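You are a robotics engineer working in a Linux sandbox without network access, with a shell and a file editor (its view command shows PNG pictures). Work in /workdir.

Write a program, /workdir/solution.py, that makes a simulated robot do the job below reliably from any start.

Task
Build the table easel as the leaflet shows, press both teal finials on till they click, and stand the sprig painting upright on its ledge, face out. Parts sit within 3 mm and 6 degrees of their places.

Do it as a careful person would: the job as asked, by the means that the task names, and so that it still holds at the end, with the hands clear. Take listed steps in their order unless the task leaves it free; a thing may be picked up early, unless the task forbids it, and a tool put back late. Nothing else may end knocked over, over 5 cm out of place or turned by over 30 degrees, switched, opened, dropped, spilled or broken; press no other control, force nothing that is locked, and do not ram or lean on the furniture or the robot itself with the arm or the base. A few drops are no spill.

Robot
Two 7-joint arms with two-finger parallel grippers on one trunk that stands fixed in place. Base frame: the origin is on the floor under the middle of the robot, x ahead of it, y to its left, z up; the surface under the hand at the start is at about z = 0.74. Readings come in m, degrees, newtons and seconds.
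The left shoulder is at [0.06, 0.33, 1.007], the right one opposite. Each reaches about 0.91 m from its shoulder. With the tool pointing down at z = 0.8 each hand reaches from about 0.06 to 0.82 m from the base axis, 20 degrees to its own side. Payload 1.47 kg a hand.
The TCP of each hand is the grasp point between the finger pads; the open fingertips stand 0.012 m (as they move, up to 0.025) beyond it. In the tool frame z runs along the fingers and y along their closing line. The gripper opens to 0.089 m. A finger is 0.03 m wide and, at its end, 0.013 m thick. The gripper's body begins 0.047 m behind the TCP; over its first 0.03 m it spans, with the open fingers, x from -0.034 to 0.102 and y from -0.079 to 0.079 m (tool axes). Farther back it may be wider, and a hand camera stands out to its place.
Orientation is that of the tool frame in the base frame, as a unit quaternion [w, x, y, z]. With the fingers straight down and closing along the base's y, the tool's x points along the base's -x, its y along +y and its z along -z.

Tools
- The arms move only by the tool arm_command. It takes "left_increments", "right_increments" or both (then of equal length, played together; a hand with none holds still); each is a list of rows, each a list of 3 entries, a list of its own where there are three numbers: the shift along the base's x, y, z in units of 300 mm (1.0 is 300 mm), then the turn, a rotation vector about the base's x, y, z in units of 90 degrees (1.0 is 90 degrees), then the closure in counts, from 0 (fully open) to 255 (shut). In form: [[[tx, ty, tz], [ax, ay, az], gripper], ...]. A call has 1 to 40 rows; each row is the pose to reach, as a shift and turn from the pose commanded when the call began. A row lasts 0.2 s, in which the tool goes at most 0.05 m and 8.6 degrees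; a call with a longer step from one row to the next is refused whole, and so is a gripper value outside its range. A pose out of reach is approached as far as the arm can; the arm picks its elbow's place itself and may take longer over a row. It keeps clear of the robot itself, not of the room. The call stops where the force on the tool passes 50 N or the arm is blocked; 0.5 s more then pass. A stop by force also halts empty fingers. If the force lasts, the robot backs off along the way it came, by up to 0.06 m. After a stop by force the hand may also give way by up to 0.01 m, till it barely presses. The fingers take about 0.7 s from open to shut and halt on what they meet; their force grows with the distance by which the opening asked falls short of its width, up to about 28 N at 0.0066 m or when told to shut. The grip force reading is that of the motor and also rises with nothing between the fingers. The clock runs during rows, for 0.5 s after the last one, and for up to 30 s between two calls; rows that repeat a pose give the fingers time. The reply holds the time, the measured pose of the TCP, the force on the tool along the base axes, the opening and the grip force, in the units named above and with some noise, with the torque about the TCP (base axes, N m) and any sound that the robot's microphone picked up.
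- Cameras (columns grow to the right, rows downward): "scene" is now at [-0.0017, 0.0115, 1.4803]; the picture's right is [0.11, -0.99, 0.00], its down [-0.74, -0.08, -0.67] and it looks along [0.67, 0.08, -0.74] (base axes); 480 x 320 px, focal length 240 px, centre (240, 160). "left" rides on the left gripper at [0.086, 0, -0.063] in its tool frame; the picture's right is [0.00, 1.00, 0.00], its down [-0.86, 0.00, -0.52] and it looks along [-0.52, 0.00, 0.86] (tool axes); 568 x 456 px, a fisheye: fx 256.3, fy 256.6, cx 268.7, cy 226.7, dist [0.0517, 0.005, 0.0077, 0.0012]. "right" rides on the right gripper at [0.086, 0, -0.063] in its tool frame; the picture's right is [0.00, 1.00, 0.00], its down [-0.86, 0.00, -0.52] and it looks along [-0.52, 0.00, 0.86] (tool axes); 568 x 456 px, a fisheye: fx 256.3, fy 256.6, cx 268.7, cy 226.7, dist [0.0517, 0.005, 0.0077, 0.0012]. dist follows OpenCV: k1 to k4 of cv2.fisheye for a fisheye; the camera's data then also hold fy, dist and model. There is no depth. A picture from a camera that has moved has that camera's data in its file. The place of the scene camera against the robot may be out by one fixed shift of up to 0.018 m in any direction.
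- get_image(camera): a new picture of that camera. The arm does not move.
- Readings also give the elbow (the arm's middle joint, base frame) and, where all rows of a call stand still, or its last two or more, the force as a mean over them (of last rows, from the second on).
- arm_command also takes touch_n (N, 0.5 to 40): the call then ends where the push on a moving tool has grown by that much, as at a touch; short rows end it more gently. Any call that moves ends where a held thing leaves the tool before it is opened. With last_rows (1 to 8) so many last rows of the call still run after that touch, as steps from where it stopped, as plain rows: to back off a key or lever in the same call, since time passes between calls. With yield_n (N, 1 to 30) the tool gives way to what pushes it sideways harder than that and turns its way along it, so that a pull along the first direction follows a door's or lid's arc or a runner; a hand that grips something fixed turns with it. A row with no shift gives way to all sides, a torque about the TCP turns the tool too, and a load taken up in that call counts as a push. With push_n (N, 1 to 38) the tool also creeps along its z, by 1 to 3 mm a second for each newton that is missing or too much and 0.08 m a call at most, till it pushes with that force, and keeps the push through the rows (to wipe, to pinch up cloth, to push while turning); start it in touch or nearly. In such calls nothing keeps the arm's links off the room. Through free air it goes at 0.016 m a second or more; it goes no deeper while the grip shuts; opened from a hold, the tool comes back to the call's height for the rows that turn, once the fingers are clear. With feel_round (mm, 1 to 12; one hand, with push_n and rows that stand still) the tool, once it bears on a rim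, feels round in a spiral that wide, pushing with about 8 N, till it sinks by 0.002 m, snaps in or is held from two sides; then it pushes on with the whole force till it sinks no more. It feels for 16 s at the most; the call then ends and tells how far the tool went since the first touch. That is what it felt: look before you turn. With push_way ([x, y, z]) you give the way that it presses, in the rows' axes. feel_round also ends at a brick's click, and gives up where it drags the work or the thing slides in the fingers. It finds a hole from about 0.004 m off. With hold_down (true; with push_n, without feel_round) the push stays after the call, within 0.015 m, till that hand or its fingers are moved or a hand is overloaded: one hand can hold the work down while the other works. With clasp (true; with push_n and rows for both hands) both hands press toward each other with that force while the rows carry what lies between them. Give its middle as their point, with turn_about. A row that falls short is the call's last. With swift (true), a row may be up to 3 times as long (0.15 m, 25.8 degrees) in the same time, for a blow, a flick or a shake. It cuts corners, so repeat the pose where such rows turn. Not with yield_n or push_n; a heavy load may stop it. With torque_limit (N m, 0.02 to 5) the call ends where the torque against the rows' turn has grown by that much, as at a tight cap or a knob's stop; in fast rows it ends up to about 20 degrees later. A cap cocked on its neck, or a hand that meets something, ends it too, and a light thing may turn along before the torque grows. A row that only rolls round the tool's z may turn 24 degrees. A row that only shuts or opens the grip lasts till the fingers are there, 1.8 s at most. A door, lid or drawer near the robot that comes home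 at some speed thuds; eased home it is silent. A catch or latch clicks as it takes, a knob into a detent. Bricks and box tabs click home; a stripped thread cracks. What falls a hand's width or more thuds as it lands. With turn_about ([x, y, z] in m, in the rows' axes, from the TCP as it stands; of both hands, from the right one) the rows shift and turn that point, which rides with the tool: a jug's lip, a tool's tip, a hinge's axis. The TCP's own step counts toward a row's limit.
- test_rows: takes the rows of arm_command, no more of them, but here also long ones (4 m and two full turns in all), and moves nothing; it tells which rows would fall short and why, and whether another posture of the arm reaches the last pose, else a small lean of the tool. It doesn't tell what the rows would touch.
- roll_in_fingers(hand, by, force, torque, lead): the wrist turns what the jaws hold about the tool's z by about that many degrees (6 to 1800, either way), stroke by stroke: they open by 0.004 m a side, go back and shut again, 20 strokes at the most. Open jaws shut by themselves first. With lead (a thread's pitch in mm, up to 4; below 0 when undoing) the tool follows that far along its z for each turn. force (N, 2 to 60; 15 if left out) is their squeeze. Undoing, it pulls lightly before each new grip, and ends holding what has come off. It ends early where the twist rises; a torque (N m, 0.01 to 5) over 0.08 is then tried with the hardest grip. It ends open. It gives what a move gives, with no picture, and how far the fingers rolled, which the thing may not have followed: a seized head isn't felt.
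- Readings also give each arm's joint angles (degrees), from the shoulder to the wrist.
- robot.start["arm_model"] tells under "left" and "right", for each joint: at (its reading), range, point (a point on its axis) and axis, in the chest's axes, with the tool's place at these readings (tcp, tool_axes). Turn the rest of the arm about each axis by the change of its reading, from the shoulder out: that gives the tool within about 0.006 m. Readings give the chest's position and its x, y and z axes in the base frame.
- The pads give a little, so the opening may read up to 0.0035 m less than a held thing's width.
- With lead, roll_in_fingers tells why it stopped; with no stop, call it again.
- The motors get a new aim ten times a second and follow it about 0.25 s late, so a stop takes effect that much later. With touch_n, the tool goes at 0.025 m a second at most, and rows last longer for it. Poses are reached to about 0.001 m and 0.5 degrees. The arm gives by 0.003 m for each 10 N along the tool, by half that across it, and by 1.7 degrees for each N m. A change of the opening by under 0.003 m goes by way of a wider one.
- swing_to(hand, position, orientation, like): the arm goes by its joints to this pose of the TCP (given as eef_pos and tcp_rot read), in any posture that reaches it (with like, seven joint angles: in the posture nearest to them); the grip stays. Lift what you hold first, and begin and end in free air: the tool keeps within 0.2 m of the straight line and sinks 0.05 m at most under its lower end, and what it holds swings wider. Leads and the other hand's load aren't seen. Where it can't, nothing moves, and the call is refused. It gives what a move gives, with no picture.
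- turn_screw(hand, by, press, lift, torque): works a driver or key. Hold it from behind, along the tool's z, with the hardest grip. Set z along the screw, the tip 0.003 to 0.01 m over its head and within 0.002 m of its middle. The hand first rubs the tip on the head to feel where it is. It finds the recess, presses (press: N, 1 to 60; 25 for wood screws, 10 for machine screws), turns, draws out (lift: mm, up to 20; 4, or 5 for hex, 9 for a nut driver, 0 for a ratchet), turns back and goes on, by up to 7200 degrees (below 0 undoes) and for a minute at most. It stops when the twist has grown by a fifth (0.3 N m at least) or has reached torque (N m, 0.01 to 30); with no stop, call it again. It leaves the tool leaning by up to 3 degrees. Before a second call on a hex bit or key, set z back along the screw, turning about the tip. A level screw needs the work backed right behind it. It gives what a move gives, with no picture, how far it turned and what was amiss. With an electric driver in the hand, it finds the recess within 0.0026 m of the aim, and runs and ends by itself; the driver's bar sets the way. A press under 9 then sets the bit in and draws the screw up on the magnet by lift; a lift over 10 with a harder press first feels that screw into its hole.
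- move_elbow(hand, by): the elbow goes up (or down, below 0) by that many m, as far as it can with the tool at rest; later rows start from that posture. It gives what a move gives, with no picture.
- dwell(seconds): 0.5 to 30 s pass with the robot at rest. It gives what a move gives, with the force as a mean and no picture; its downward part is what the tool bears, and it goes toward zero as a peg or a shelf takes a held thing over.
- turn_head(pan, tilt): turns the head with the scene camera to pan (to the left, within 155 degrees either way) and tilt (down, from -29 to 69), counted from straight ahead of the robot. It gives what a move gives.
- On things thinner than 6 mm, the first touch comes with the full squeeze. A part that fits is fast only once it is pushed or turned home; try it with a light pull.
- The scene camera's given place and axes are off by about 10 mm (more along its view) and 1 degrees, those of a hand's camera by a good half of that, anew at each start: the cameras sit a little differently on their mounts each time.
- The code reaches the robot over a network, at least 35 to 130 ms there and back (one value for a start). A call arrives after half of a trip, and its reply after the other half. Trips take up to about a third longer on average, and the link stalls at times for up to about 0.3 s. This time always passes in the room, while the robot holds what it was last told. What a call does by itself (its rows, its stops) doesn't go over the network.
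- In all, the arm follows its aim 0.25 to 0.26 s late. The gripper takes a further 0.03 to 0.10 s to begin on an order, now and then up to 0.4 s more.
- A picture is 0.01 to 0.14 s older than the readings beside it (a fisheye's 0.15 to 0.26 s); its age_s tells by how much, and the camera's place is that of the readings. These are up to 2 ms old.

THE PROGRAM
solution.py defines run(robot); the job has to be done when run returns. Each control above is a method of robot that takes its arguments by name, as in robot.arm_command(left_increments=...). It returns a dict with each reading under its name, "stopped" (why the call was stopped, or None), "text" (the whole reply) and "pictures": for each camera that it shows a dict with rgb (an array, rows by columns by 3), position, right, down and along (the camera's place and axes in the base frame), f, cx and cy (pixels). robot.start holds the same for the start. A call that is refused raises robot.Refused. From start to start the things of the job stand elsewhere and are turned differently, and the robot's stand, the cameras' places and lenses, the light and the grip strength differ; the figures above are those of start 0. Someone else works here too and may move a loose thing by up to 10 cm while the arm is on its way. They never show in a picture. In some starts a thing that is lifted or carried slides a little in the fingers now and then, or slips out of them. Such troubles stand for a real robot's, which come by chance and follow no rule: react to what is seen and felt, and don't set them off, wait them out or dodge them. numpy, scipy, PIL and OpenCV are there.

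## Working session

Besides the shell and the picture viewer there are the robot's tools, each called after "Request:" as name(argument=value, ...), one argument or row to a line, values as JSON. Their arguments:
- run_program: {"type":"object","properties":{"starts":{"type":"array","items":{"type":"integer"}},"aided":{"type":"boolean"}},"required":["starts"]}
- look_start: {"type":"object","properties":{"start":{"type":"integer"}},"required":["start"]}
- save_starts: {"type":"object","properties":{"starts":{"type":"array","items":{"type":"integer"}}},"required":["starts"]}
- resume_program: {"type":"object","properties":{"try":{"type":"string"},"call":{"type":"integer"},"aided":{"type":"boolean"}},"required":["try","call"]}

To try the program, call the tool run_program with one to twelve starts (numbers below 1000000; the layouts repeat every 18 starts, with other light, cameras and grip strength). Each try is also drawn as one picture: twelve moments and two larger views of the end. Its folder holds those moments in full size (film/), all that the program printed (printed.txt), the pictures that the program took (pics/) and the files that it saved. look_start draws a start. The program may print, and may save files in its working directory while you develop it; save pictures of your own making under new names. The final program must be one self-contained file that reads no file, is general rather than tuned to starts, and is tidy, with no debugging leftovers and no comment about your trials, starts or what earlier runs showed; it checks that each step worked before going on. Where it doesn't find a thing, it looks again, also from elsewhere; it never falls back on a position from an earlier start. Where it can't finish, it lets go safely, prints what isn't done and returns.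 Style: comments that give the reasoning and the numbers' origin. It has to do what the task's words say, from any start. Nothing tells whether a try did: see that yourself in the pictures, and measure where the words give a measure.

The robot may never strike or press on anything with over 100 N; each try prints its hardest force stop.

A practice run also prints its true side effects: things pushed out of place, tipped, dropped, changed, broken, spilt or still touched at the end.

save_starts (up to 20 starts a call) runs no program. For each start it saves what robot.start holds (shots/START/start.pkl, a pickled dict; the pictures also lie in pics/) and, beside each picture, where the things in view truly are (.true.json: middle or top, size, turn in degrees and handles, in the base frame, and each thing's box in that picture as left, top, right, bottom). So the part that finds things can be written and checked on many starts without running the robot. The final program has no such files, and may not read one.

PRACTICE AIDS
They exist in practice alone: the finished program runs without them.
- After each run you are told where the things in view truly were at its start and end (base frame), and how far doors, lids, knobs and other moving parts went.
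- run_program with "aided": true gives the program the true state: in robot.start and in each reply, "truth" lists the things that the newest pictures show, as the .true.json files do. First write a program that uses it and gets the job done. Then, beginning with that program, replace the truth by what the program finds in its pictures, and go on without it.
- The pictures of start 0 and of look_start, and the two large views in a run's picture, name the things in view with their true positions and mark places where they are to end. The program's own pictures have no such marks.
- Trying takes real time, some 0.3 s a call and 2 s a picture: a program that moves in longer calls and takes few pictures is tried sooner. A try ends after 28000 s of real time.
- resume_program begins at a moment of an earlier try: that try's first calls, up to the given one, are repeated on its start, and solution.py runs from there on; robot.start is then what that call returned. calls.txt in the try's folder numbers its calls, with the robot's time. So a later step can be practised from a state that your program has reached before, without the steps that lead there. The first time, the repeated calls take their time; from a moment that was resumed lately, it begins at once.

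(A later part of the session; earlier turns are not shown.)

```bash
cd /workdir; ls; wc -l src/*.py; cat src/a_geom.py src/b_view.py
```

```text
dev
pics
runs
shots
solution.py
src
start0
  330 src/a_geom.py
  124 src/b_view.py
  192 src/c_arm.py
  299 src/d_see.py
  285 src/e_world.py
  192 src/f_plan.py
  481 src/g_job.py
 1903 total
"""Build the table easel of the leaflet and stand the painting on it.

The hand cameras first calibrate their own mounts and map the table. Each part is then found by
fitting its edges to pictures, picked, measured again in the fingers, aligned with its slot or pegs
and lowered by touch. After every move the program looks at what is really there and does the first
step of the leaflet that is still open, so a part that was moved, slid or fell is simply taken anew.

Lengths are in metres and angles in degrees unless a name or comment says otherwise. A pose is a
4 x 4 matrix. The sizes of the kit and of the gripper were measured in calibrated hand pictures.
"""
import contextlib
import copy
import functools
import itertools
import time

import cv2
import numpy as np
from scipy.optimize import least_squares
from scipy.spatial import ConvexHull
from scipy.spatial.transform import Rotation

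MM = 0.001
X, Y, Z = np.eye(3)


class Trouble(Exception):
    """A step did not go as planned; the job looks again and retries, this many times for the same trouble."""
    patience = 3


# ---------------------------------------------------------------- poses

def pose(rotation=np.eye(3), position=(0, 0, 0)):
    T = np.eye(4)
    T[:3, :3], T[:3, 3] = rotation, position
    return T


def shift(*offset):
    return pose(position=np.ravel(offset))


def turn(axis, degrees):
    return pose(Rotation.from_rotvec(np.asarray(axis) * degrees, degrees=True).as_matrix())


def inverse(T):
    return pose(T[:3, :3].T, -T[:3, :3].T @ T[:3, 3])


def apply(T, points):
    return np.asarray(points) @ T[:3, :3].T + T[:3, 3]


def unit(v):
    return v / (np.linalg.norm(v, axis=-1, keepdims=True) + 1e-12)


def rotation_between(A, B):
    """Rotation vector (degrees, base axes) that turns pose A into pose B."""
    return Rotation.from_matrix(B[:3, :3] @ A[:3, :3].T).as_rotvec(degrees=True)


def angle_between(A, B):
    return np.linalg.norm(rotation_between(A, B))


def distance(A, B):
    return np.linalg.norm(A[:3, 3] - B[:3, 3])


def heading(T):
    return np.degrees(np.arctan2(T[1, 0], T[0, 0]))


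def tilt(T):
    """Angle between a pose's z axis and the vertical."""
    return np.degrees(np.arccos(np.clip(T[2, 2], -1, 1)))


def level(position, yaw):
    return shift(position) @ turn(Z, yaw)


def between(A, B, step, degrees):
    """Poses from A (left out) to B, none farther than step and degrees from the one before."""
    offset, rotation = B[:3, 3] - A[:3, 3], rotation_between(A, B)
    count = int(np.ceil(max(np.linalg.norm(offset) / step, np.linalg.norm(rotation) / degrees, 1e-9)))
    return [pose(turn(rotation, s)[:3, :3] @ A[:3, :3], A[:3, 3] + s * offset)
            for s in np.arange(1, count + 1) / count]


def along(poses, step, degrees):
    return [T for A, B in zip(poses, poses[1:]) for T in between(A, B, step, degrees)]


# ---------------------------------------------------------------- shapes

class Solid:
    """A convex body: its corners and its face planes (outward normal, offset)."""

    def __init__(self, corners, planes=None):
        self.corners = np.asarray(corners, float)
        if planes is None:
            planes = np.unique(ConvexHull(self.corners).equations.round(7), axis=0)
        self.planes = planes
        self.low, self.high = self.corners.min(0), self.corners.max(0)

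    def moved(self, T):
        normals = self.planes[:, :3] @ T[:3, :3].T
        return Solid(apply(T, self.corners), np.c_[normals, self.planes[:, 3] - normals @ T[:3, 3]])

    def gap(self, points):
        """How far points are outside (a lower bound near corners); below 0 inside."""
        return (points @ self.planes[:, :3].T + self.planes[:, 3]).max(-1)

    def hides(self, points, eye, grow):
        """Which lines of sight from the points to the eye pass through the body, grown by grow."""
        start = points @ self.planes[:, :3].T + self.planes[:, 3] - grow
        fall = start - (self.planes[:, :3] @ eye + self.planes[:, 3] - grow)
        crossing = start / np.where(np.abs(fall) < 1e-9, 1e-9, fall)
        enter = np.where(fall > -1e-9, crossing, 0).max(1)
        leave = np.where(fall > -1e-9, 1, crossing).min(1)
        return np.maximum(enter, 0) < np.minimum(leave, 1)

    def skin(self, spacing):
        """Points all over the surface, about spacing apart."""
        points = []
        for a, b, c in self.corners[ConvexHull(self.corners).simplices]:
            n = int(max(np.linalg.norm([a - b, b - c, c - a], axis=1)) / spacing) + 1
            i, j = np.tril_indices(n + 1)
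            points.append(a + np.outer(i / n, b - a) + np.outer(j / n, c - b))
        points = np.vstack([self.corners] + points)
        keep = np.unique(np.round(points / spacing), axis=0, return_index=True)[1]
        return np.vstack([self.corners, points[keep]])


def box(xs, ys, zs):
    """A block between the given limits, in mm."""
    return Solid(np.array(list(itertools.product(xs, ys, zs))) * MM)


def prism(profile, ys):
    """A convex profile of (x, z) points drawn out along y, in mm."""
    return Solid(np.array([(x, y, z) for x, z in profile for y in ys]) * MM)


def ring(x, y, z, radius, count=16):
    angles = np.arange(count) * 2 * np.pi / count
    return np.c_[x + radius * np.cos(angles), y + radius * np.sin(angles), np.full(count, z)] * MM


def rectangle(xs, ys, z):
    return np.array([(xs[0], ys[0], z), (xs[1], ys[0], z), (xs[1], ys[1], z), (xs[0], ys[1], z)]) * MM


def loop(corners):
    return list(zip(corners, np.roll(corners, -1, axis=0)))


def prism_edges(profile, half):
    faces = [np.array([(x, y, z) for x, z in profile]) * MM for y in (-half, half)]
    return loop(faces[0]) + loop(faces[1]) + list(zip(*faces))


class Shape:
    """A rigid part: convex solids, its sharp edges, and round pieces whose outline depends on the view."""

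    def __init__(self, name, solids, edges, rounds=()):
        self.name, self.rounds = name, [Solid(np.vstack(rings)) for rings in rounds]
        self.solids = solids + self.rounds
        self.corners = np.vstack([s.corners for s in self.solids])
        self.middle = (self.corners.min(0) + self.corners.max(0)) / 2
        samples = []
        for a, b in edges:
            length = np.linalg.norm(b - a) / MM
            count = max(1, round(length / 3), min(7, round(length / 1.7)))   # short edges get more than their share
            samples += [(a + (b - a) * (i + 0.5) / count, unit(b - a)) for i in range(count)]
        self.points, self.tangents = np.reshape(samples, (-1, 2, 3)).transpose(1, 0, 2)

    def skin(self):
        return np.vstack([s.skin(6 * MM) for s in self.solids])

    def at(self, T):
        return [s.moved(T) for s in self.solids]

    def joined(self, members):
        """This part and others, given with their poses in its frame, as one rigid thing."""
        whole = copy.copy(self)
        for shape, T in members:
            whole.solids, whole.rounds = whole.solids + shape.at(T), whole.rounds + [s.moved(T) for s in shape.rounds]
            whole.corners = np.vstack([whole.corners, apply(T, shape.corners)])
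            whole.points = np.vstack([whole.points, apply(T, shape.points)])
            whole.tangents = np.vstack([whole.tangents, shape.tangents @ T[:3, :3].T])
        return whole

    def outline(self, eye):
        """Points and tangents of the edges that an eye (in the part's frame) can see."""
        points, tangents = [self.points], [self.tangents]
        for piece in self.rounds:
            sight = unit(piece.corners.mean(0) - eye)
            across = np.linalg.svd(sight[None])[2][1:]
            rays = piece.corners - eye
            flat = (rays @ across.T) / (rays @ sight)[:, None]
            rim = piece.corners[ConvexHull(flat).vertices]
            spans = np.roll(rim, -1, axis=0) - rim
            counts = np.maximum(1, np.rint(np.linalg.norm(spans, axis=1) / (2.5 * MM))).astype(int)
            index = np.repeat(np.arange(len(rim)), counts)
            share = (np.arange(len(index)) - (np.cumsum(counts) - counts)[index] + 0.5) / counts[index]
            points.append(rim[index] + spans[index] * share[:, None])
            tangents.append(unit(spans[index]))
        points, tangents = np.vstack(points), np.vstack(tangents)
        seen = ~np.any([s.hides(points, eye, -0.15 * MM) for s in self.solids], axis=0)
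        return points[seen], tangents[seen]


# The kit, in mm. Each part's frame is level when the part is in its place, with x away from the
# viewer of the finished easel and the origin on the face that it rests on (the base: its top).
SPAN = 42                  # slots, pegs and holes are this far to either side of the middle
TOE_PEG = (-28.5, 0, 22)   # foot of a side's short peg, on which the ledge sits
TOP_PEG = (24, 0, 150)     # foot of its long peg, which passes through the rail into a finial
RAIL_THICK = 12
LEDGE_FLOOR, LEDGE_LIP = 12, -10    # top of the ledge's floor; inner face of its lip


def make_kit():
    def holes(z):
        return loop(ring(0, SPAN, z, 4.6)) + loop(ring(0, -SPAN, z, 4.6))

    def block(xs, half, zs):
        return prism_edges([(xs[0], zs[0]), (xs[1], zs[0]), (xs[1], zs[1]), (xs[0], zs[1])], half)

    def peg(foot, height):
        x, y, z = foot
        return [ring(x, y, z, 4), ring(x, y, z + height - 1.3, 4), ring(x, y, z + height, 2.7)]

    slots = [e for y in (-SPAN, SPAN) for e in loop(rectangle((-24.6, 24.6), (y - 6.6, y + 6.6), 0))]
    base = Shape("base", [box((-60, 60), (-80, 80), (-18, 0))], block((-60, 60), 80, (-18, 0)) + slots)

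    plate = [(45.5, 22), (36, 150), (12, 150), (-18, 35), (-18, 22)]
    profile = plate + [(-45.5, 22), (-45.5, 0), (-24, 0), (-24, -12), (24, -12), (24, 0), (45.5, 0)]
    side = Shape("side", [prism(plate, (-6, 6)), box((-45.5, 45.5), (-6, 6), (0, 22)),
                          box((-24, 24), (-6, 6), (-12, 0))],
                 prism_edges(profile, 6), [peg(TOE_PEG, 9.5), peg(TOP_PEG, 20)])

    profile = [(-17, 0), (10, 0), (10, LEDGE_FLOOR), (LEDGE_LIP, LEDGE_FLOOR), (LEDGE_LIP, 21), (-17, 21)]
    ledge = Shape("ledge", [box((-17, 10), (-75, 75), (0, LEDGE_FLOOR)), box((-17, LEDGE_LIP), (-75, 75), (0, 21))],
                  prism_edges(profile, 75) + holes(0) + holes(LEDGE_FLOOR))

    rail = Shape("rail", [box((-12, 12), (-66, 66), (0, RAIL_THICK))],
                 block((-12, 12), 66, (0, RAIL_THICK)) + holes(0) + holes(RAIL_THICK))

    rings = [ring(0, 0, z, r, 24) for z, r in ((0, 9), (8, 9), (13.5, 11.5), (17.5, 11.5), (23, 7))]
    finial = Shape("finial", [], [], [rings[:2], rings[1:4], rings[3:]])

    # A wooden panel with the painted sheet on its front; it is the panel's edges that show clearly.
    painting = Shape("painting", [box((-5, 6), (-51, 51), (0, 102)), box((-6, -5), (-49, 49), (2, 100))],
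                     block((-5, 6), 51, (0, 102)))

    # The board: origin in the middle of its top. Its blocks hold the sides and the painting upright,
    # and the leaflet leans backwards behind it.
    solids, edges = [], loop(rectangle((-160, 160), (-390, 390), 0))
    for y in (-190, 190):
        solids.append(box((-110, -10), (y - 20, y + 20), (0, 16)))
        edges += loop(rectangle((-110, -10), (y - 20, y + 20), 16))
    solids += [box(xs, (-315, -245), (0, 22)) for xs in ((58, 68), (82, 92))]
    solids.append(prism([(172, -6), (263, 262), (370, -6)], (-212, 212)))
    return base, side, ledge, rail, finial, painting, Shape("board", solids, edges)


BASE, SIDE, LEDGE, RAIL, FINIAL, PAINTING, BOARD = make_kit()
BOARD_SLAB = box((-160, 160), (-390, 390), (-40, 0))
TABLE_SLAB = box((-1000, 1000), (-1500, 1500), (-300, -6))
SIDE_BLOCKS = [shift(-60 * MM, y * MM, 16 * MM) for y in (190, -190)]   # a side in its block, on the board
PAINTING_BLOCK = shift(75 * MM, -280 * MM, 4 * MM)


# ---------------------------------------------------------------- the gripper's shape

FULL_OPENING = 0.0888


def tip_reach(opening):
    """How far the fingertips stand beyond the TCP: they swing on links (measured by touching the board)."""
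    return np.interp(opening, [0, 0.012, 0.027, 0.04, 0.06, FULL_OPENING],
                     [0.0245, 0.0252, 0.0252, 0.0239, 0.0211, 0.0125])


@functools.lru_cache(maxsize=None)
def hand_shape(opening_mm):
    """The gripper in the tool frame; the first two solids are the pads."""
    tip, gap = tip_reach(opening_mm * MM) / MM, opening_mm / 2

    def finger(sign, outline):
        return Solid(np.array([(x, sign * (gap + out), tip - back) for out, back in outline for x in (-15, 15)]) * MM)

    def section(z, thick, wide, corner):
        return [(sx * x, sy * y, z) for sx in (-1, 1) for sy in (-1, 1)
                for x, y in ((thick, wide - corner), (thick - corner, wide))]

    solids = [finger(sign, [(0, 0), (13, 0), (13, 37), (0, 37)]) for sign in (-1, 1)]
    solids += [finger(sign, [(0, 35), (13, 35), (32, 53), (32, 66), (0, 72)]) for sign in (-1, 1)]
    solids += [Solid(np.array(section(-45, 28, 54, 6) + section(-100, 33, 52, 12)
                              + section(-155, 38, 43, 20)) * MM),
               Solid(np.vstack([ring(0, 0, -150, 40), ring(0, 0, -200, 42)])),   # flange
               box((-10, 10), (-56, 56), (-174, -152)),                          # its plug
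               box((-9, 9), (-82, 82), (-88, -43)),                              # outer links
               box((-61, -30), (-18, 18), (-122, -80)),                          # box on the back
               box((64, 114), (-18, 18), (-104, -54)),                           # camera
               prism([(30, -132), (30, -112), (85, -80), (85, -100)], (-9, 9))]  # its stalk
    return Shape("hand", solids, [])


def hand_at(opening):
    return hand_shape(round(opening / MM))


def clearance(points, solids, enough=0.03):
    """The least gap between points and solids, or enough where it is more."""
    low, high, least = points.min(0) - enough, points.max(0) + enough, enough
    for solid in solids:
        if (solid.low < high).all() and (solid.high > low).all():
            near = points[((points > solid.low - enough) & (points < solid.high + enough)).all(1)]
            if len(near):
                least = min(least, solid.gap(near).min())
    return least


# ---------------------------------------------------------------- pictures

class View:
    """A picture with its camera; a hand's picture also knows where the gripper hides the room."""

    def __init__(self, picture, tool=None, opening=FULL_OPENING, mount=None):
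        self.rgb = np.asarray(picture["rgb"], np.float32)
        self.focal = np.array([picture["f"], picture.get("fy", picture["f"])])
        self.centre, self.dist = np.array([picture["cx"], picture["cy"]]), picture.get("dist")
        axes = np.transpose([picture["right"], picture["down"], picture["along"]])
        self.pose = pose(Rotation.from_matrix(axes).as_matrix(), picture["position"])
        self.tool, self.opening, self.widened = tool, opening, {}
        if mount is not None:
            self.remount(mount)

    def remount(self, mount):
        """Place the camera by the tool's reading and its mount: that is truer than its stated place."""
        self.pose = self.tool @ mount

    @property
    def eye(self):
        return self.pose[:3, 3]

    def bend(self, angle):
        """The fisheye's image radius (in focal lengths) for an angle off its axis, as cv2.fisheye has it."""
        square, (k1, k2, k3, k4) = angle * angle, self.dist
        return angle * (1 + square * (k1 + square * (k2 + square * (k3 + square * k4))))

    def project(self, points):
        local = (points - self.eye) @ self.pose[:3, :3]
        if self.dist is None:
            return local[..., :2] / np.maximum(local[..., 2:], 1e-3) * self.focal + self.centre
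        radius = np.hypot(local[..., 0], local[..., 1]) + 1e-12
        scale = self.bend(np.arctan2(radius, local[..., 2])) / radius
        return local[..., :2] * scale[..., None] * self.focal + self.centre

    def rays(self, pixels):
        flat = (pixels - self.centre) / self.focal
        depth = np.ones(flat.shape[:-1])
        if self.dist is not None:
            radius, angles = np.linalg.norm(flat, axis=-1) + 1e-9, np.linspace(0, 1.55, 400)
            depth = radius / np.tan(np.interp(radius, self.bend(angles), angles))
        return unit(np.concatenate([flat, depth[..., None]], -1)) @ self.pose[:3, :3].T

    def sample(self, image, pixels, method=cv2.INTER_LINEAR):
        """Values of an image at rows of pixels; 0 outside it."""
        pixels = np.asarray(pixels, np.float32)
        return cv2.remap(image, pixels[..., 0], pixels[..., 1], method)

    def open_view(self):
        """1 where the picture shows the room: inside the lens's circle (63 degrees) and beside the gripper."""
        mask = np.zeros(self.rgb.shape[:2], np.uint8)
        mask[3:-3, 3:-3] = 1
        if self.tool is not None:
            lens = np.zeros_like(mask)
            cv2.circle(lens, tuple(self.centre.astype(int).tolist()), int(self.bend(1.1) * self.focal[0]), 1, -1)
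            mask &= lens
            for solid in hand_at(self.opening).solids[:5] + hand_at(self.opening).solids[7:8]:
                for a, b, c in solid.corners[ConvexHull(solid.corners).simplices]:
                    rim = np.vstack([np.linspace(a, b, 6), np.linspace(b, c, 6), np.linspace(c, a, 6)])
                    cv2.fillPoly(mask, [self.project(apply(self.tool, rim)).round().astype(np.int32)], 0)
            mask = cv2.erode(mask, np.ones((5, 5), np.uint8))
        return mask

    def sees(self, points, solids=(), grow=1.0 * MM):
        """Which points are in the open part of the picture and not behind one of the solids."""
        if not len(points):
            return np.zeros(0, bool)
        seen = self.sample(self.open_view, self.project(points)[None], cv2.INTER_NEAREST)[0] > 0
        low, high = np.minimum(points.min(0), self.eye) - abs(grow), np.maximum(points.max(0), self.eye) + abs(grow)
        for solid in solids:
            if (solid.low < high).all() and (solid.high > low).all():
                seen[seen] = ~solid.hides(points[seen], self.eye, grow)
        return seen

    def smooth(self):
        return cv2.GaussianBlur(self.rgb, (0, 0), 0.6)

    def edges(self):
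        return edge_maps(self.smooth)

    def edges_near(self, reach):
        """The edge maps, widened so that an edge still counts from about reach pixels away."""
        reach = int(np.clip(round(reach), 0, 9))
        if reach not in self.widened:
            self.widened[reach] = widen(self.edges, reach)
        return self.widened[reach]


BINS = 12          # directions that an edge map tells apart
FAINT = 0.022      # slope (share of the local brightness a pixel) that counts half; wood grain stays under it


def firmness(slope):
    return slope ** 2 / (slope ** 2 + FAINT ** 2)


def edge_maps(image):
    """For each direction of the normal, how firmly (0 to 255) each pixel lies on such an edge."""
    light = cv2.GaussianBlur(image.mean(2), (0, 0), 3) + 25
    gx, gy = (cv2.Sobel(image, -1, dx, 1 - dx, scale=1 / 8) for dx in (1, 0))
    cosine, sine = (gx * gx - gy * gy).mean(2), 2 * (gx * gy).mean(2)
    power = np.hypot(cosine, sine) + 1e-9
    crest = np.minimum(1.5 * power / cv2.dilate(power, None), 1)   # thins a strong edge to its middle
    firm = 255 * firmness(np.sqrt(power) / light) * crest
    return np.array([firm * np.maximum((cosine * float(np.cos(a)) + sine * float(np.sin(a))) / power, 0) ** 4
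                     for a in np.arange(BINS) * 2 * np.pi / BINS], np.uint8)


def widen(maps, reach):
    if not reach:
        return maps
    disc = cv2.getStructuringElement(cv2.MORPH_ELLIPSE, (2 * ((reach + 1) // 2) + 1,) * 2)
    return np.array([cv2.GaussianBlur(cv2.dilate(m, disc), (0, 0), 0.6 * reach) for m in maps])


def direction_bin(dx, dy):
    """The edge map that belongs to an edge which runs along (dx, dy)."""
    return np.rint(np.arctan2(dx, -dy) * BINS / np.pi).astype(int) % BINS
```

```bash
cd /workdir; cat src/c_arm.py src/d_see.py
```

```text
# ---------------------------------------------------------------- arms

FINGERS_DOWN = pose(np.diag([1.0, -1.0, -1.0]))   # camera on the far side: the wrist's last joint is mid-range


class Chain:
    """An arm's kinematics from the model in robot.start; angles in radians."""

    def __init__(self, model, chest):
        self.zero = np.radians(model["at"])
        self.low, self.high = np.radians(model["range"]).T
        self.points, self.axes = apply(chest, model["point"]), unit(np.array(model["axis"])) @ chest[:3, :3].T
        self.tool = chest @ pose(Rotation.from_matrix(np.transpose(model["tool_axes"])).as_matrix(), model["tcp"])
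        self.skews = [np.cross(np.eye(3), axis) for axis in self.axes]
        self.shoulder = self.points[0]
        # Places to work at keep this far from the joints' ends, for the robot picks its elbow a little
        # differently and a straightened arm gets stuck. Ways between them may use up a third of that.
        self.margins = np.radians([[10, 10, 10, 42, 10, 10, 24], [10, 10, 10, 6, 10, 10, 24]])

    def forward(self, q):
        """The tool's pose, and a point on and the direction of each joint's axis."""
        R, t, points, axes = np.eye(3), np.zeros(3), np.empty((7, 3)), np.empty((7, 3))
        for i, (angle, skew) in enumerate(zip(q - self.zero, self.skews)):
            points[i], axes[i] = R @ self.points[i] + t, R @ self.axes[i]
            R = R @ (np.eye(3) + np.sin(angle) * skew + (1 - np.cos(angle)) * skew @ skew)
            t = points[i] - R @ self.points[i]
        return pose(R, t) @ self.tool, points, axes

    def solve(self, T, q, rounds=12, strict=True):
        """Joint angles near q for the pose T, with the elbow kept up; None if there are none."""
        weight, margins = np.array([1, 1, 1, 0.3, 0.3, 0.3]), self.margins * (1 if strict else 0.67)
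        for count in range(rounds):
            tool, points, axes = self.forward(q)
            error = np.r_[T[:3, 3] - tool[:3, 3], np.radians(rotation_between(tool, T))] * weight
            if count and np.linalg.norm(error) < 0.001:
                return q
            jacobian = np.vstack([np.cross(axes, tool[:3, 3] - points).T, axes.T]) * weight[:, None]
            back = jacobian.T @ np.linalg.inv(jacobian @ jacobian.T + 1e-4 * np.eye(6))
            change = back @ error
            if count < rounds / 2:
                change -= (np.eye(7) - back @ jacobian)[:, 2] * 0.3 * q[2]
            q = np.clip(q + change * min(1, 0.4 / (np.abs(change).max() + 1e-9)),
                        self.low + margins[0], self.high - margins[1])
        return None

    def roll(self, T):
        """How far the tool is turned from the direction in which the arm reaches out to it."""
        x, y, _ = T[:3, 3] - self.shoulder
        yaw = np.arctan2(T[1, 0] + T[0, 1], T[0, 0] - T[1, 1])
        return (np.arctan2(y, x) - yaw + np.pi) % (2 * np.pi) - np.pi

    def near(self, T):
        """A quick test that rules out poses far out of reach: the wrist lies some 0.24 m behind the TCP."""
        return np.linalg.norm(apply(T, (0, 0, -0.24)) - self.shoulder) < 0.73

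    def natural(self, T, strict=True):
        """The plain elbow-up posture for a pose, or None."""
        x, y, _ = T[:3, 3] - self.shoulder
        mirror = np.sign(self.axes[0, 2])   # the left arm's odd joints count backwards
        guess = np.array([np.arctan2(y, x) * mirror, 0.1, 0, 1.8, 0, 1.3, self.roll(T) * mirror])
        return self.solve(T, guess, 24, strict) if self.near(T) else None

    def within_reach(self, T):
        """The pose, drawn in toward the shoulder as far as need be; None if 0.2 m won't do."""
        inward = unit((self.shoulder - T[:3, 3]) * (1, 1, 0))
        return next((P for P in (shift(inward * d) @ T for d in np.arange(0, 0.21, 0.02))
                     if self.natural(P) is not None), None)

    def halfway(self, A, B):
        """The pose between two, turned the way round that the wrist can go."""
        T = pose(turn(rotation_between(A, B), 0.5)[:3, :3] @ A[:3, :3], (A[:3, 3] + B[:3, 3]) / 2)
        if abs(self.roll(T) - (self.roll(A) + self.roll(B)) / 2) > np.pi / 2:
            T = T @ turn(Z, 180)
        return T

    def wrist(self, q):
        """Centres of balls of 55 mm radius that cover the wrist and the forearm."""
        _, points, axes = self.forward(q)
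        over_flange = points[6] + axes[6] * ((points[5] - points[6]) @ axes[6])
        return np.vstack([np.linspace(over_flange, points[5], 3), np.linspace(points[5], points[3], 6)[1:]])


class Arm:
    """One arm: its readings, the pose it was last told, and its basic moves."""

    def __init__(self, robot, readings, name):
        self.robot, self.readings, self.name = robot, readings, name
        self.sign = 1 if name == "left" else -1
        chest = pose(np.transpose(readings["chest axes"]), readings["chest position"])
        self.chain = Chain(robot.start["arm_model"][name], chest)
        self.aim, self.closure = self.tool, 0
        self.mount = None   # the camera's pose in the tool frame, once calibrated
        self.heard = ""
        self.rest = level((0.33, 0.52 * self.sign, 1.1), 30 * self.sign) @ FINGERS_DOWN

    def reading(self, key):
        return np.array(self.readings[f"{self.name}_{key}"], float)

    @property
    def tool(self):
        return pose(Rotation.from_quat(np.roll(self.reading("tcp_rot"), -1)).as_matrix(), self.reading("eef_pos"))

    @property
    def opening(self):
        return float(self.reading("width"))

    @property
    def joints(self):
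        return np.radians(self.reading("joint angles"))

    def call(self, control, **arguments):
        try:
            reply = getattr(self.robot, control)(**arguments)
        except self.robot.Refused as refusal:
            raise Trouble(f"the robot refused: {refusal}") from None
        self.readings.update(reply)
        self.heard += " ".join(line for line in reply["text"].splitlines() if line.startswith("heard"))
        return reply

    def play(self, poses, **options):
        """Go through poses, one a row. Returns why the arm stopped early, or None."""
        for first in range(0, len(poses), 40):
            part = poses[first:first + 40]
            rows = [[((T[:3, 3] - self.aim[:3, 3]) / 0.3).tolist(), (rotation_between(self.aim, T) / 90).tolist(),
                     self.closure] for T in part]
            reply = self.call("arm_command", **{self.name + "_increments": rows}, **options)
            why = reply["stopped"] or ("out of reach" if "out of reach" in reply["text"] else None)
            if not why:
                self.aim = part[-1]
                continue
            self.aim = self.tool
            if "row's line" in reply["text"]:   # after a touch the aim stays on the way, beside the tool
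                way = along([part[0]] + part, 0.2 * MM, 0.5)
                self.aim = min(way, key=lambda T: distance(T, self.aim))
            return why
        return None

    def move(self, *poses, step=0.04, **options):
        """Go straight from pose to pose; the last row is repeated so that the arm is at rest afterwards."""
        rows = along([self.aim, *poses], step, np.clip(step * 250, 2, 7.5))
        return self.play(rows + rows[-1:], **options)

    def travel(self, *poses, step=0.04):
        far = distance(self.aim, poses[-1]) > 0.06
        why = self.move(*poses, step=step)
        if why:
            raise Trouble(f"the {self.name} arm stopped: {why}")
        if far:   # rows count from the robot's own aim, which a stop leaves a little unknown: learn it back
            self.aim = shift(0.3 * (self.tool[:3, 3] - self.aim[:3, 3])) @ self.aim

    def feel(self, target, force, step=2 * MM):
        """Go slowly to a pose; True if something was touched on the way."""
        why = self.move(target, step=step, touch_n=force)
        if why and "as much as was asked" not in why:
            raise Trouble(f"the {self.name} arm stopped: {why}")
        return bool(why)

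    def creep(self, target):
        """A short move close to things, on which nothing should be met."""
        if self.feel(target, 6, step=5 * MM):
            raise Trouble(f"the {self.name} hand met something")

    def settle(self, target, within, point=(0, 0, 0)):
        """Bring a point of the tool closely to its place: the joints stick by about 1 mm, the readings show it."""
        for _ in range(4):
            error = apply(target, point) - apply(self.tool, point)
            twist = rotation_between(self.tool, target)
            if np.linalg.norm(error * (1, 1, 0.4)) < within and np.linalg.norm(twist) < 0.5:
                return
            aim = pose(turn(twist, 0.7 * (np.linalg.norm(twist) > 0.25))[:3, :3] @ self.aim[:3, :3])
            aim[:3, 3] = apply(self.aim, point) + 0.7 * error - apply(aim, point)
            self.travel(aim, step=0.01)

    def grip(self, opening):
        closure = int(np.clip(round(255 * (1 - opening / FULL_OPENING)), 0, 255))
        if closure != self.closure:
            self.closure = closure
            self.play([self.aim] * 3)

    def swing(self, T):
        """Take the plain posture at a pose in free air."""
        q = self.chain.natural(T)
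        self.call("swing_to", hand=self.name, position=T[:3, 3].tolist(), like=np.degrees(q).tolist(),
                  orientation=np.roll(Rotation.from_matrix(T[:3, :3]).as_quat(), 1).tolist())
        self.aim = self.tool

    def look(self):
        time.sleep(0.4)   # a picture is a quarter second old: the arm must have been at rest by then
        picture = self.call("get_image", camera=self.name)["pictures"][self.name]
        return View(picture, self.tool, self.opening, self.mount)


# ---------------------------------------------------------------- calibration

def ground_grid(low, high, step):
    """Points (rows along y, columns along x) of a level patch, at z = 0."""
    xs, ys = np.meshgrid(np.arange(low[0], high[0], step), np.arange(low[1], high[1], step))
    return np.stack([xs, ys, 0 * xs], -1)


def match_patches(views, grid, reach):
    """Pairs of views and the points of a level grid at which both show the same bit of texture."""
    half, flats, masks, pairs = 10, [], [], []
    for view in views:
        pixels = view.project(grid)
        flat = np.log(np.maximum(view.sample(view.rgb.mean(2), pixels, cv2.INTER_CUBIC), 0) + 12)
        mask = view.sample(view.open_view, pixels, cv2.INTER_NEAREST)
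        mask[np.linalg.norm(grid - view.eye, axis=2) > 0.45] = 0   # too coarse from farther away
        flats.append(cv2.GaussianBlur(flat, (0, 0), 0.9) - cv2.GaussianBlur(flat, (0, 0), 5))
        masks.append(cv2.erode(mask, np.ones((2 * half + 5,) * 2, np.uint8)))
    wide = half + reach
    for i, flat in enumerate(flats):
        corners = cv2.goodFeaturesToTrack(flat, 250, 0.002, 14, mask=masks[i], blockSize=9)
        for (x, y), j in itertools.product([] if corners is None else corners[:, 0].astype(int), range(len(views))):
            if j == i or not masks[j][y, x] or min(x, y, flat.shape[1] - 1 - x, flat.shape[0] - 1 - y) < wide:
                continue
            likeness = cv2.matchTemplate(flats[j][y - wide:y + wide + 1, x - wide:x + wide + 1],
                                         flat[y - half:y + half + 1, x - half:x + half + 1], cv2.TM_CCOEFF_NORMED)
            _, best, _, (a, b) = cv2.minMaxLoc(likeness)
            if best < 0.8 or min(a, b) == 0 or max(a, b) == 2 * reach:
                continue
            n = likeness[b - 1:b + 2, a - 1:a + 2].astype(float)
            cross = (n[0, 2] + n[2, 0] - n[0, 0] - n[2, 2]) / 4
            sharpness = np.array([[2 * best - n[1, 0] - n[1, 2], cross], [cross, 2 * best - n[0, 1] - n[2, 1]]])
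            if np.linalg.eigvalsh(sharpness)[0] > 0.02:   # a spot, not a line
                peak = np.linalg.solve(sharpness, [n[1, 2] - n[1, 0], n[2, 1] - n[0, 1]]) / 2 + (a - reach, b - reach)
                pairs.append((i, j, *grid[y, x], *(grid[y, x] + np.r_[peak, 0] * (grid[0, 1, 0] - grid[0, 0, 0]))))
    pairs = np.reshape(pairs, (-1, 8))
    return pairs[:, 0].astype(int), pairs[:, 1].astype(int), pairs[:, 2:5], pairs[:, 5:]


def calibrate(views, height):
    """A hand camera's true mount: the one with which sight lines to the same spots meet best.

    Also returns the share of lines that then meet within 0.5 mm, as a check.
    """
    eyes = np.array([view.eye for view in views])
    grid = ground_grid(eyes.min(0) - 0.2, eyes.max(0) + 0.2, MM) + height * Z
    stated, change = inverse(views[0].tool) @ views[0].pose, np.zeros(6)

    def mount(change):
        return stated @ shift(change[:3]) @ turn(change[3:], np.degrees(1))

    def cameras():
        return np.array([view.pose[:3, :3] for view in views]), np.array([view.eye for view in views])

    def misses(change):
        for view in views:
            view.remount(mount(change))
        axes, eyes = cameras()
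        a, b = np.einsum("nij,nj->ni", axes[first], sight_a), np.einsum("nij,nj->ni", axes[second], sight_b)
        across_a, across_b = np.cross(eyes[second] - eyes[first], a), np.cross(eyes[second] - eyes[first], b)
        miss = (across_a * b).sum(1) / np.sqrt((across_a ** 2 + across_b ** 2).sum(1) + 1e-12)
        return np.r_[miss / MM, change * np.repeat([25, 20], 3)]   # a weak pull toward the stated mount

    for reach, scales in ((24, (1.5, 0.5)), (5, (0.2,)), (4, (0.2,))):
        first, second, spot_a, spot_b = match_patches(views, grid, reach)
        axes, eyes = cameras()
        sight_a = np.einsum("ni,nij->nj", spot_a - eyes[first], axes[first])
        sight_b = np.einsum("ni,nij->nj", spot_b - eyes[second], axes[second])
        for scale in scales:
            change = least_squares(misses, change, loss="cauchy", f_scale=scale, x_scale=MM).x
        met = np.abs(misses(change)[:-6]) < 0.5
    return mount(change), met.sum() / max(len(met), 100)


# ---------------------------------------------------------------- fitting a part to pictures

def moves(steps, frame):
    """Rigid motions from rows of (shift, rotation vector in degrees), given in a frame's axes about its origin."""
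    T = np.tile(np.eye(4), (len(steps), 1, 1))
    T[:, :3, :3], T[:, :3, 3] = Rotation.from_rotvec(steps[:, 3:], degrees=True).as_matrix(), steps[:, :3]
    return frame @ T @ inverse(frame)


def visible_edges(shape, T, views, others):
    """For the nearest views that show some of a part: the view and the edge points and tangents (part's frame)."""
    found = []
    for view in sorted(views, key=lambda view: distance(view.pose, T)):
        if len(found) == 5 and shape is not BOARD:
            break
        if not view.sees(apply(T, np.vstack([shape.corners, shape.points]))).any():
            continue
        points, tangents = shape.outline(apply(inverse(T), view.eye))
        sight = unit(apply(T, points) - view.eye)
        seen = view.sees(apply(T, points), others) & (np.abs((tangents @ T[:3, :3].T * sight).sum(1)) < 0.95)
        if seen.sum() >= 8:
            found.append((view, points[seen], tangents[seen]))
    return found


def rate(poses, edges, reach):
    """How well each of many poses lays the edges on edges of the pictures (0 to 1), give or take reach."""
    total, count = np.zeros(len(poses)), 0
    thin = max(1, sum(len(points) for _, points, _ in edges) // 160)
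    for view, points, tangents in edges:
        places = points[::thin] @ poses[:, :3, :3].transpose(0, 2, 1) + poses[:, None, :3, 3]
        pixels = view.project(places)
        way = view.project(places + MM * tangents[::thin] @ poses[:, :3, :3].transpose(0, 2, 1)) - pixels
        maps = view.edges_near(reach * view.focal[0] / np.linalg.norm(places[0].mean(0) - view.eye))
        u, v = (np.clip(np.rint(pixels[..., k]).astype(int), 0, maps.shape[2 - k] - 1) for k in (0, 1))
        total += (maps[direction_bin(way[..., 0], way[..., 1]), v, u] * view.open_view[v, u]).sum(1)
        count += u.shape[1]
    return total / (255 * max(count, 1))


def nearest_edges(view, places, tangents, reach):
    """For points of a model edge: their normals in the picture, and the way to and firmness of the edge there."""
    pixels = view.project(places)
    way = unit(view.project(places + MM * tangents) - pixels)
    normals = way[:, ::-1] * (1, -1)
    offsets = np.arange(-2.5 * reach - 1.5, 2.5 * reach + 1.51, 0.5)
    lines = pixels[:, None] + offsets[:, None] * normals[:, None]
    strips = np.array([view.sample(view.smooth, lines + k * way[:, None], cv2.INTER_CUBIC) for k in (-1.2, 0, 1.2)])
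    profile = strips.mean(0)
    slope = np.sqrt(((profile[:, 2:] - profile[:, :-2]) ** 2).mean(2))
    lengthwise = np.sqrt(((strips[2] - strips[0]) ** 2).mean(2))[:, 2:-2] / 2.4
    left, middle, right = slope[:, :-2], slope[:, 1:-1], slope[:, 2:]
    firm = firmness(np.maximum(middle - lengthwise, 0) / (profile.mean((1, 2))[:, None] + 25))
    firm *= (middle >= left) & (middle > right)
    offset = offsets[2:-2] + 0.25 * (right - left) / np.maximum(2 * middle - left - right, 1e-6)
    pick = np.arange(len(places)), (firm * np.sqrt(middle) * np.exp(-0.5 * (offset / reach) ** 2)).argmax(1)
    return normals, np.clip(offset[pick], -3 * reach, 3 * reach), firm[pick]


class Fit:
    """A part's pose, the share of its visible edges that the pictures bear out, and how many points that was."""

    def __init__(self, T, support=0.0, count=0):
        self.pose, self.support, self.count = T, support, count


def refine(shape, T, views, others, guess, spread, frame):
    """Slide the part's edges onto the nearest ones in the pictures, held near the guess by its spread."""
    for reach in (2.0, 2.0, 1.2, 1.2, 0.8, 0.8):
        if reach > 1.5:
            edges = visible_edges(shape, T, views, others)
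        if not edges:
            return Fit(T)
        change = inverse(frame) @ T @ inverse(guess) @ frame
        rows, wanted = [np.diag(1 / spread)], [-np.r_[change[:3, 3], rotation_between(np.eye(4), change)] / spread]
        borne = []
        for view, points, tangents in edges:
            places = apply(T, points)
            normals, offset, firm = nearest_edges(view, places, tangents @ T[:3, :3].T, reach)
            nudged = [apply(M, places) for M in moves(np.diag(np.repeat([0.1 * MM, 0.1], 3)), frame)]
            slopes = ((view.project(np.array(nudged)) - view.project(places)) * normals).sum(2).T
            # Errors of neighbouring points go together, so each counts as if it were 1.2 pixels unsure.
            weight = np.sqrt(firm) / (1 + (offset / reach) ** 2) / 1.2
            rows.append(slopes / np.repeat([0.1 * MM, 0.1], 3) * weight[:, None])
            wanted.append(offset * weight)
            borne.append(firm * np.exp(-0.5 * (offset / 0.8) ** 2))
        T = moves(np.linalg.lstsq(np.vstack(rows), np.concatenate(wanted), rcond=None)[0][None], frame)[0] @ T
    borne = np.concatenate(borne)
    return Fit(T, borne.mean(), len(borne))


def locate(shape, guess, views, others, spread, frame=None):
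    """The pose near a guess that fits the pictures best.

    spread is how unsure the guess is: shifts in mm, then turns, in the axes and about the origin of frame
    (left out: the base's axes, the part's middle). A cloud of poses is narrowed down round by round.
    """
    frame = shift(apply(guess, shape.middle)) if frame is None else frame
    spread = np.asarray(spread, float) * np.repeat([MM, 1], 3)
    edges = visible_edges(shape, guess, views, others)
    if not edges:
        return Fit(guess)
    arm = apply(inverse(frame) @ guess, shape.corners)
    effect = np.r_[1, 1, 1, [np.radians(np.linalg.norm(np.cross(axis, arm), axis=1).mean()) for axis in np.eye(3)]]
    wide = spread * effect > 0.8 * MM
    random, steps, scatter = np.random.default_rng(0), np.zeros((1, 6)), spread * wide
    while (scatter * effect).max() > 0.8 * MM:
        steps = np.vstack([steps, steps[random.integers(len(steps), size=900)] + random.normal(size=(900, 6)) * scatter])
        reach = (scatter * effect).max() * 0.3
        merit = rate(moves(steps, frame) @ guess, edges, reach) - 0.006 * ((steps / spread) ** 2).sum(1)
        kept, best = [], merit.max()
        while len(kept) < 8 and merit.max() > best - 0.12:   # the best, but not all from one peak
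            kept.append(merit.argmax())
            merit[np.linalg.norm((steps - steps[kept[-1]]) * effect, axis=1) < 2 * reach] = -np.inf
        steps, scatter = steps[kept], np.minimum(scatter, 1.3 * reach / effect)
    fits = [refine(shape, T, views, others, guess, spread, frame) for T in moves(steps[:3], frame) @ guess]
    return max(fits, key=lambda fit: fit.support)


def track(shape, guess, views, others, near, far, frame=None):
    """As locate, for a part that most likely has not moved (near) but may have (far)."""
    kept, moved = (locate(shape, guess, views, others, spread, frame) for spread in (near, far))
    return moved if moved.support > kept.support + 0.03 else kept


def redness(shape, T, views, others):
    """How much redder than green a part looks (logarithm of the ratio)."""
    values = []
    for view in views:
        points = apply(T, shape.skin)
        points = points[view.sees(points, others + shape.at(T), -0.5 * MM)]
        if len(points):
            colours = view.sample(view.smooth, view.project(points)[None])[0] + 5
            values += np.log(colours[:, 0] / colours[:, 1]).tolist()
    return np.median(values or [0])


# ---------------------------------------------------------------- searching the table

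def peaks(scores, count, apart):
    """Rows and columns of the highest values of a map, at least apart cells from each other."""
    scores, found = scores.copy(), []
    for _ in range(count):
        _, _, _, (column, row) = cv2.minMaxLoc(scores)
        found.append((row, column))
        cv2.circle(scores, (column, row), apart, -1.0, -1)
    return found


class Sweep:
    """Pictures redrawn as seen from straight above at chosen heights, to look for parts all over the table."""
    STEP = 3 * MM

    def __init__(self, views, ground):
        self.views, self.ground = views, ground
        self.edges = functools.lru_cache(maxsize=None)(functools.partial(self.layer, self.edge_layers))

    @staticmethod
    def edge_layers(flat):
        return widen(edge_maps(flat), 1)

    def layer(self, measure, height):
        """A measure of the redrawn pictures, averaged over those that show each spot."""
        total, weights, places = 0, 0.02, self.ground + height * Z
        for view in self.views:
            pixels = view.project(places)
            seen = cv2.erode(view.sample(view.open_view, pixels, cv2.INTER_NEAREST), None)
            steep = unit(view.eye - places)[..., 2]   # slanting views are coarse and often blocked
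            weight = (seen * np.maximum(steep, 0) ** 3).astype(np.float32)
            total, weights = total + measure(view.sample(view.smooth, pixels)) * weight, weights + weight
        return total / weights

    def by_edges(self, shape, rest, count):
        """Poses in which a part, resting as in rest, explains most edges."""
        points, tangents = shape.outline(apply(inverse(rest), Z))
        points, tangents = apply(rest, points), tangents @ rest[:3, :3].T
        chosen = np.flatnonzero((np.abs(tangents[:, 2]) < 0.3) & (points[:, 2] > 3 * MM))
        rows, columns = self.ground.shape[:2]
        rim = int(np.linalg.norm(points[:, :2], axis=1).max() / self.STEP) + 2
        heights = np.round(points[chosen, 2] / (4 * MM)) * 4 * MM
        maps = {h: np.pad(self.edges(h), ((0, 0), (rim, rim), (rim, rim))) for h in set(heights)}
        # A long straight edge in the room is no part: the ends and holes must be there as well as the flanks.
        main = max(tangents[chosen], key=lambda way: (np.abs(tangents[chosen] @ way) > 0.97).sum())
        flank = (np.abs(tangents[chosen] @ main) > 0.97).astype(int)
        best, best_yaw = np.zeros((rows, columns), np.float32), np.zeros((rows, columns))
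        for yaw in range(0, 360, 4):
            T, totals = turn(Z, yaw), np.zeros((2, rows, columns), np.float32)
            cells = np.rint(apply(T, points[chosen]) / self.STEP).astype(int) + rim
            bins = direction_bin(*apply(T, tangents[chosen]).T[:2])
            for (u, v, _), k, h, group in zip(cells, bins, heights, flank):
                totals[group] += maps[h][k, v:v + rows, u:u + columns]
            score = np.sqrt(totals.prod(0) / max(np.bincount(flank).prod(), 1)) / 255
            best_yaw[score > best] = yaw
            best = np.maximum(best, score)
        return [level(self.ground[cell], best_yaw[cell]) @ rest for cell in peaks(best, count, 7)]

    def board(self):
        """The board's rough pose, from the largest blue patch, or None if no patch has the board's size."""
        def blue(flat):
            red, _, blue = cv2.split(flat + 8)
            return (blue - red) / (blue + red)

        blueness = self.layer(blue, 0)   # judged against the bluest tenth, since the colour cast varies
        patch = (blueness > np.percentile(blueness, 90) - 0.08).astype(np.uint8)
        patch = cv2.morphologyEx(patch, cv2.MORPH_OPEN, np.ones((5, 5)))
        patch = cv2.morphologyEx(patch, cv2.MORPH_CLOSE, np.ones((17, 17)))   # bridges the parts that lie on it
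        rims = cv2.findContours(patch, cv2.RETR_EXTERNAL, cv2.CHAIN_APPROX_SIMPLE)[0]
        if not rims:
            return None
        middle, size, angle = cv2.minAreaRect(max(rims, key=cv2.contourArea))
        if np.abs(np.sort(size) * self.STEP - (0.32, 0.78)).max() > 0.07:
            return None
        yaw = (angle + 90 * (size[0] > size[1]) + 90) % 180 - 90
        return level(self.ground[0, 0] + np.r_[middle, 0] * self.STEP, yaw)

    def teal_spots(self, count):
        """Where something teal lies: green well over red and, unlike on the blue board, as strong as blue."""
        def teal(flat):
            red, green, blue = cv2.split(flat + 8)
            return np.clip((green - red) / (green + red) - np.maximum(blue - green, 0) / (blue + green), 0, 1)

        scores = cv2.GaussianBlur(self.layer(teal, 15 * MM), (0, 0), 2)
        return [self.ground[cell] for cell in peaks(scores, count, 8) if scores[cell] > 0.06]
```

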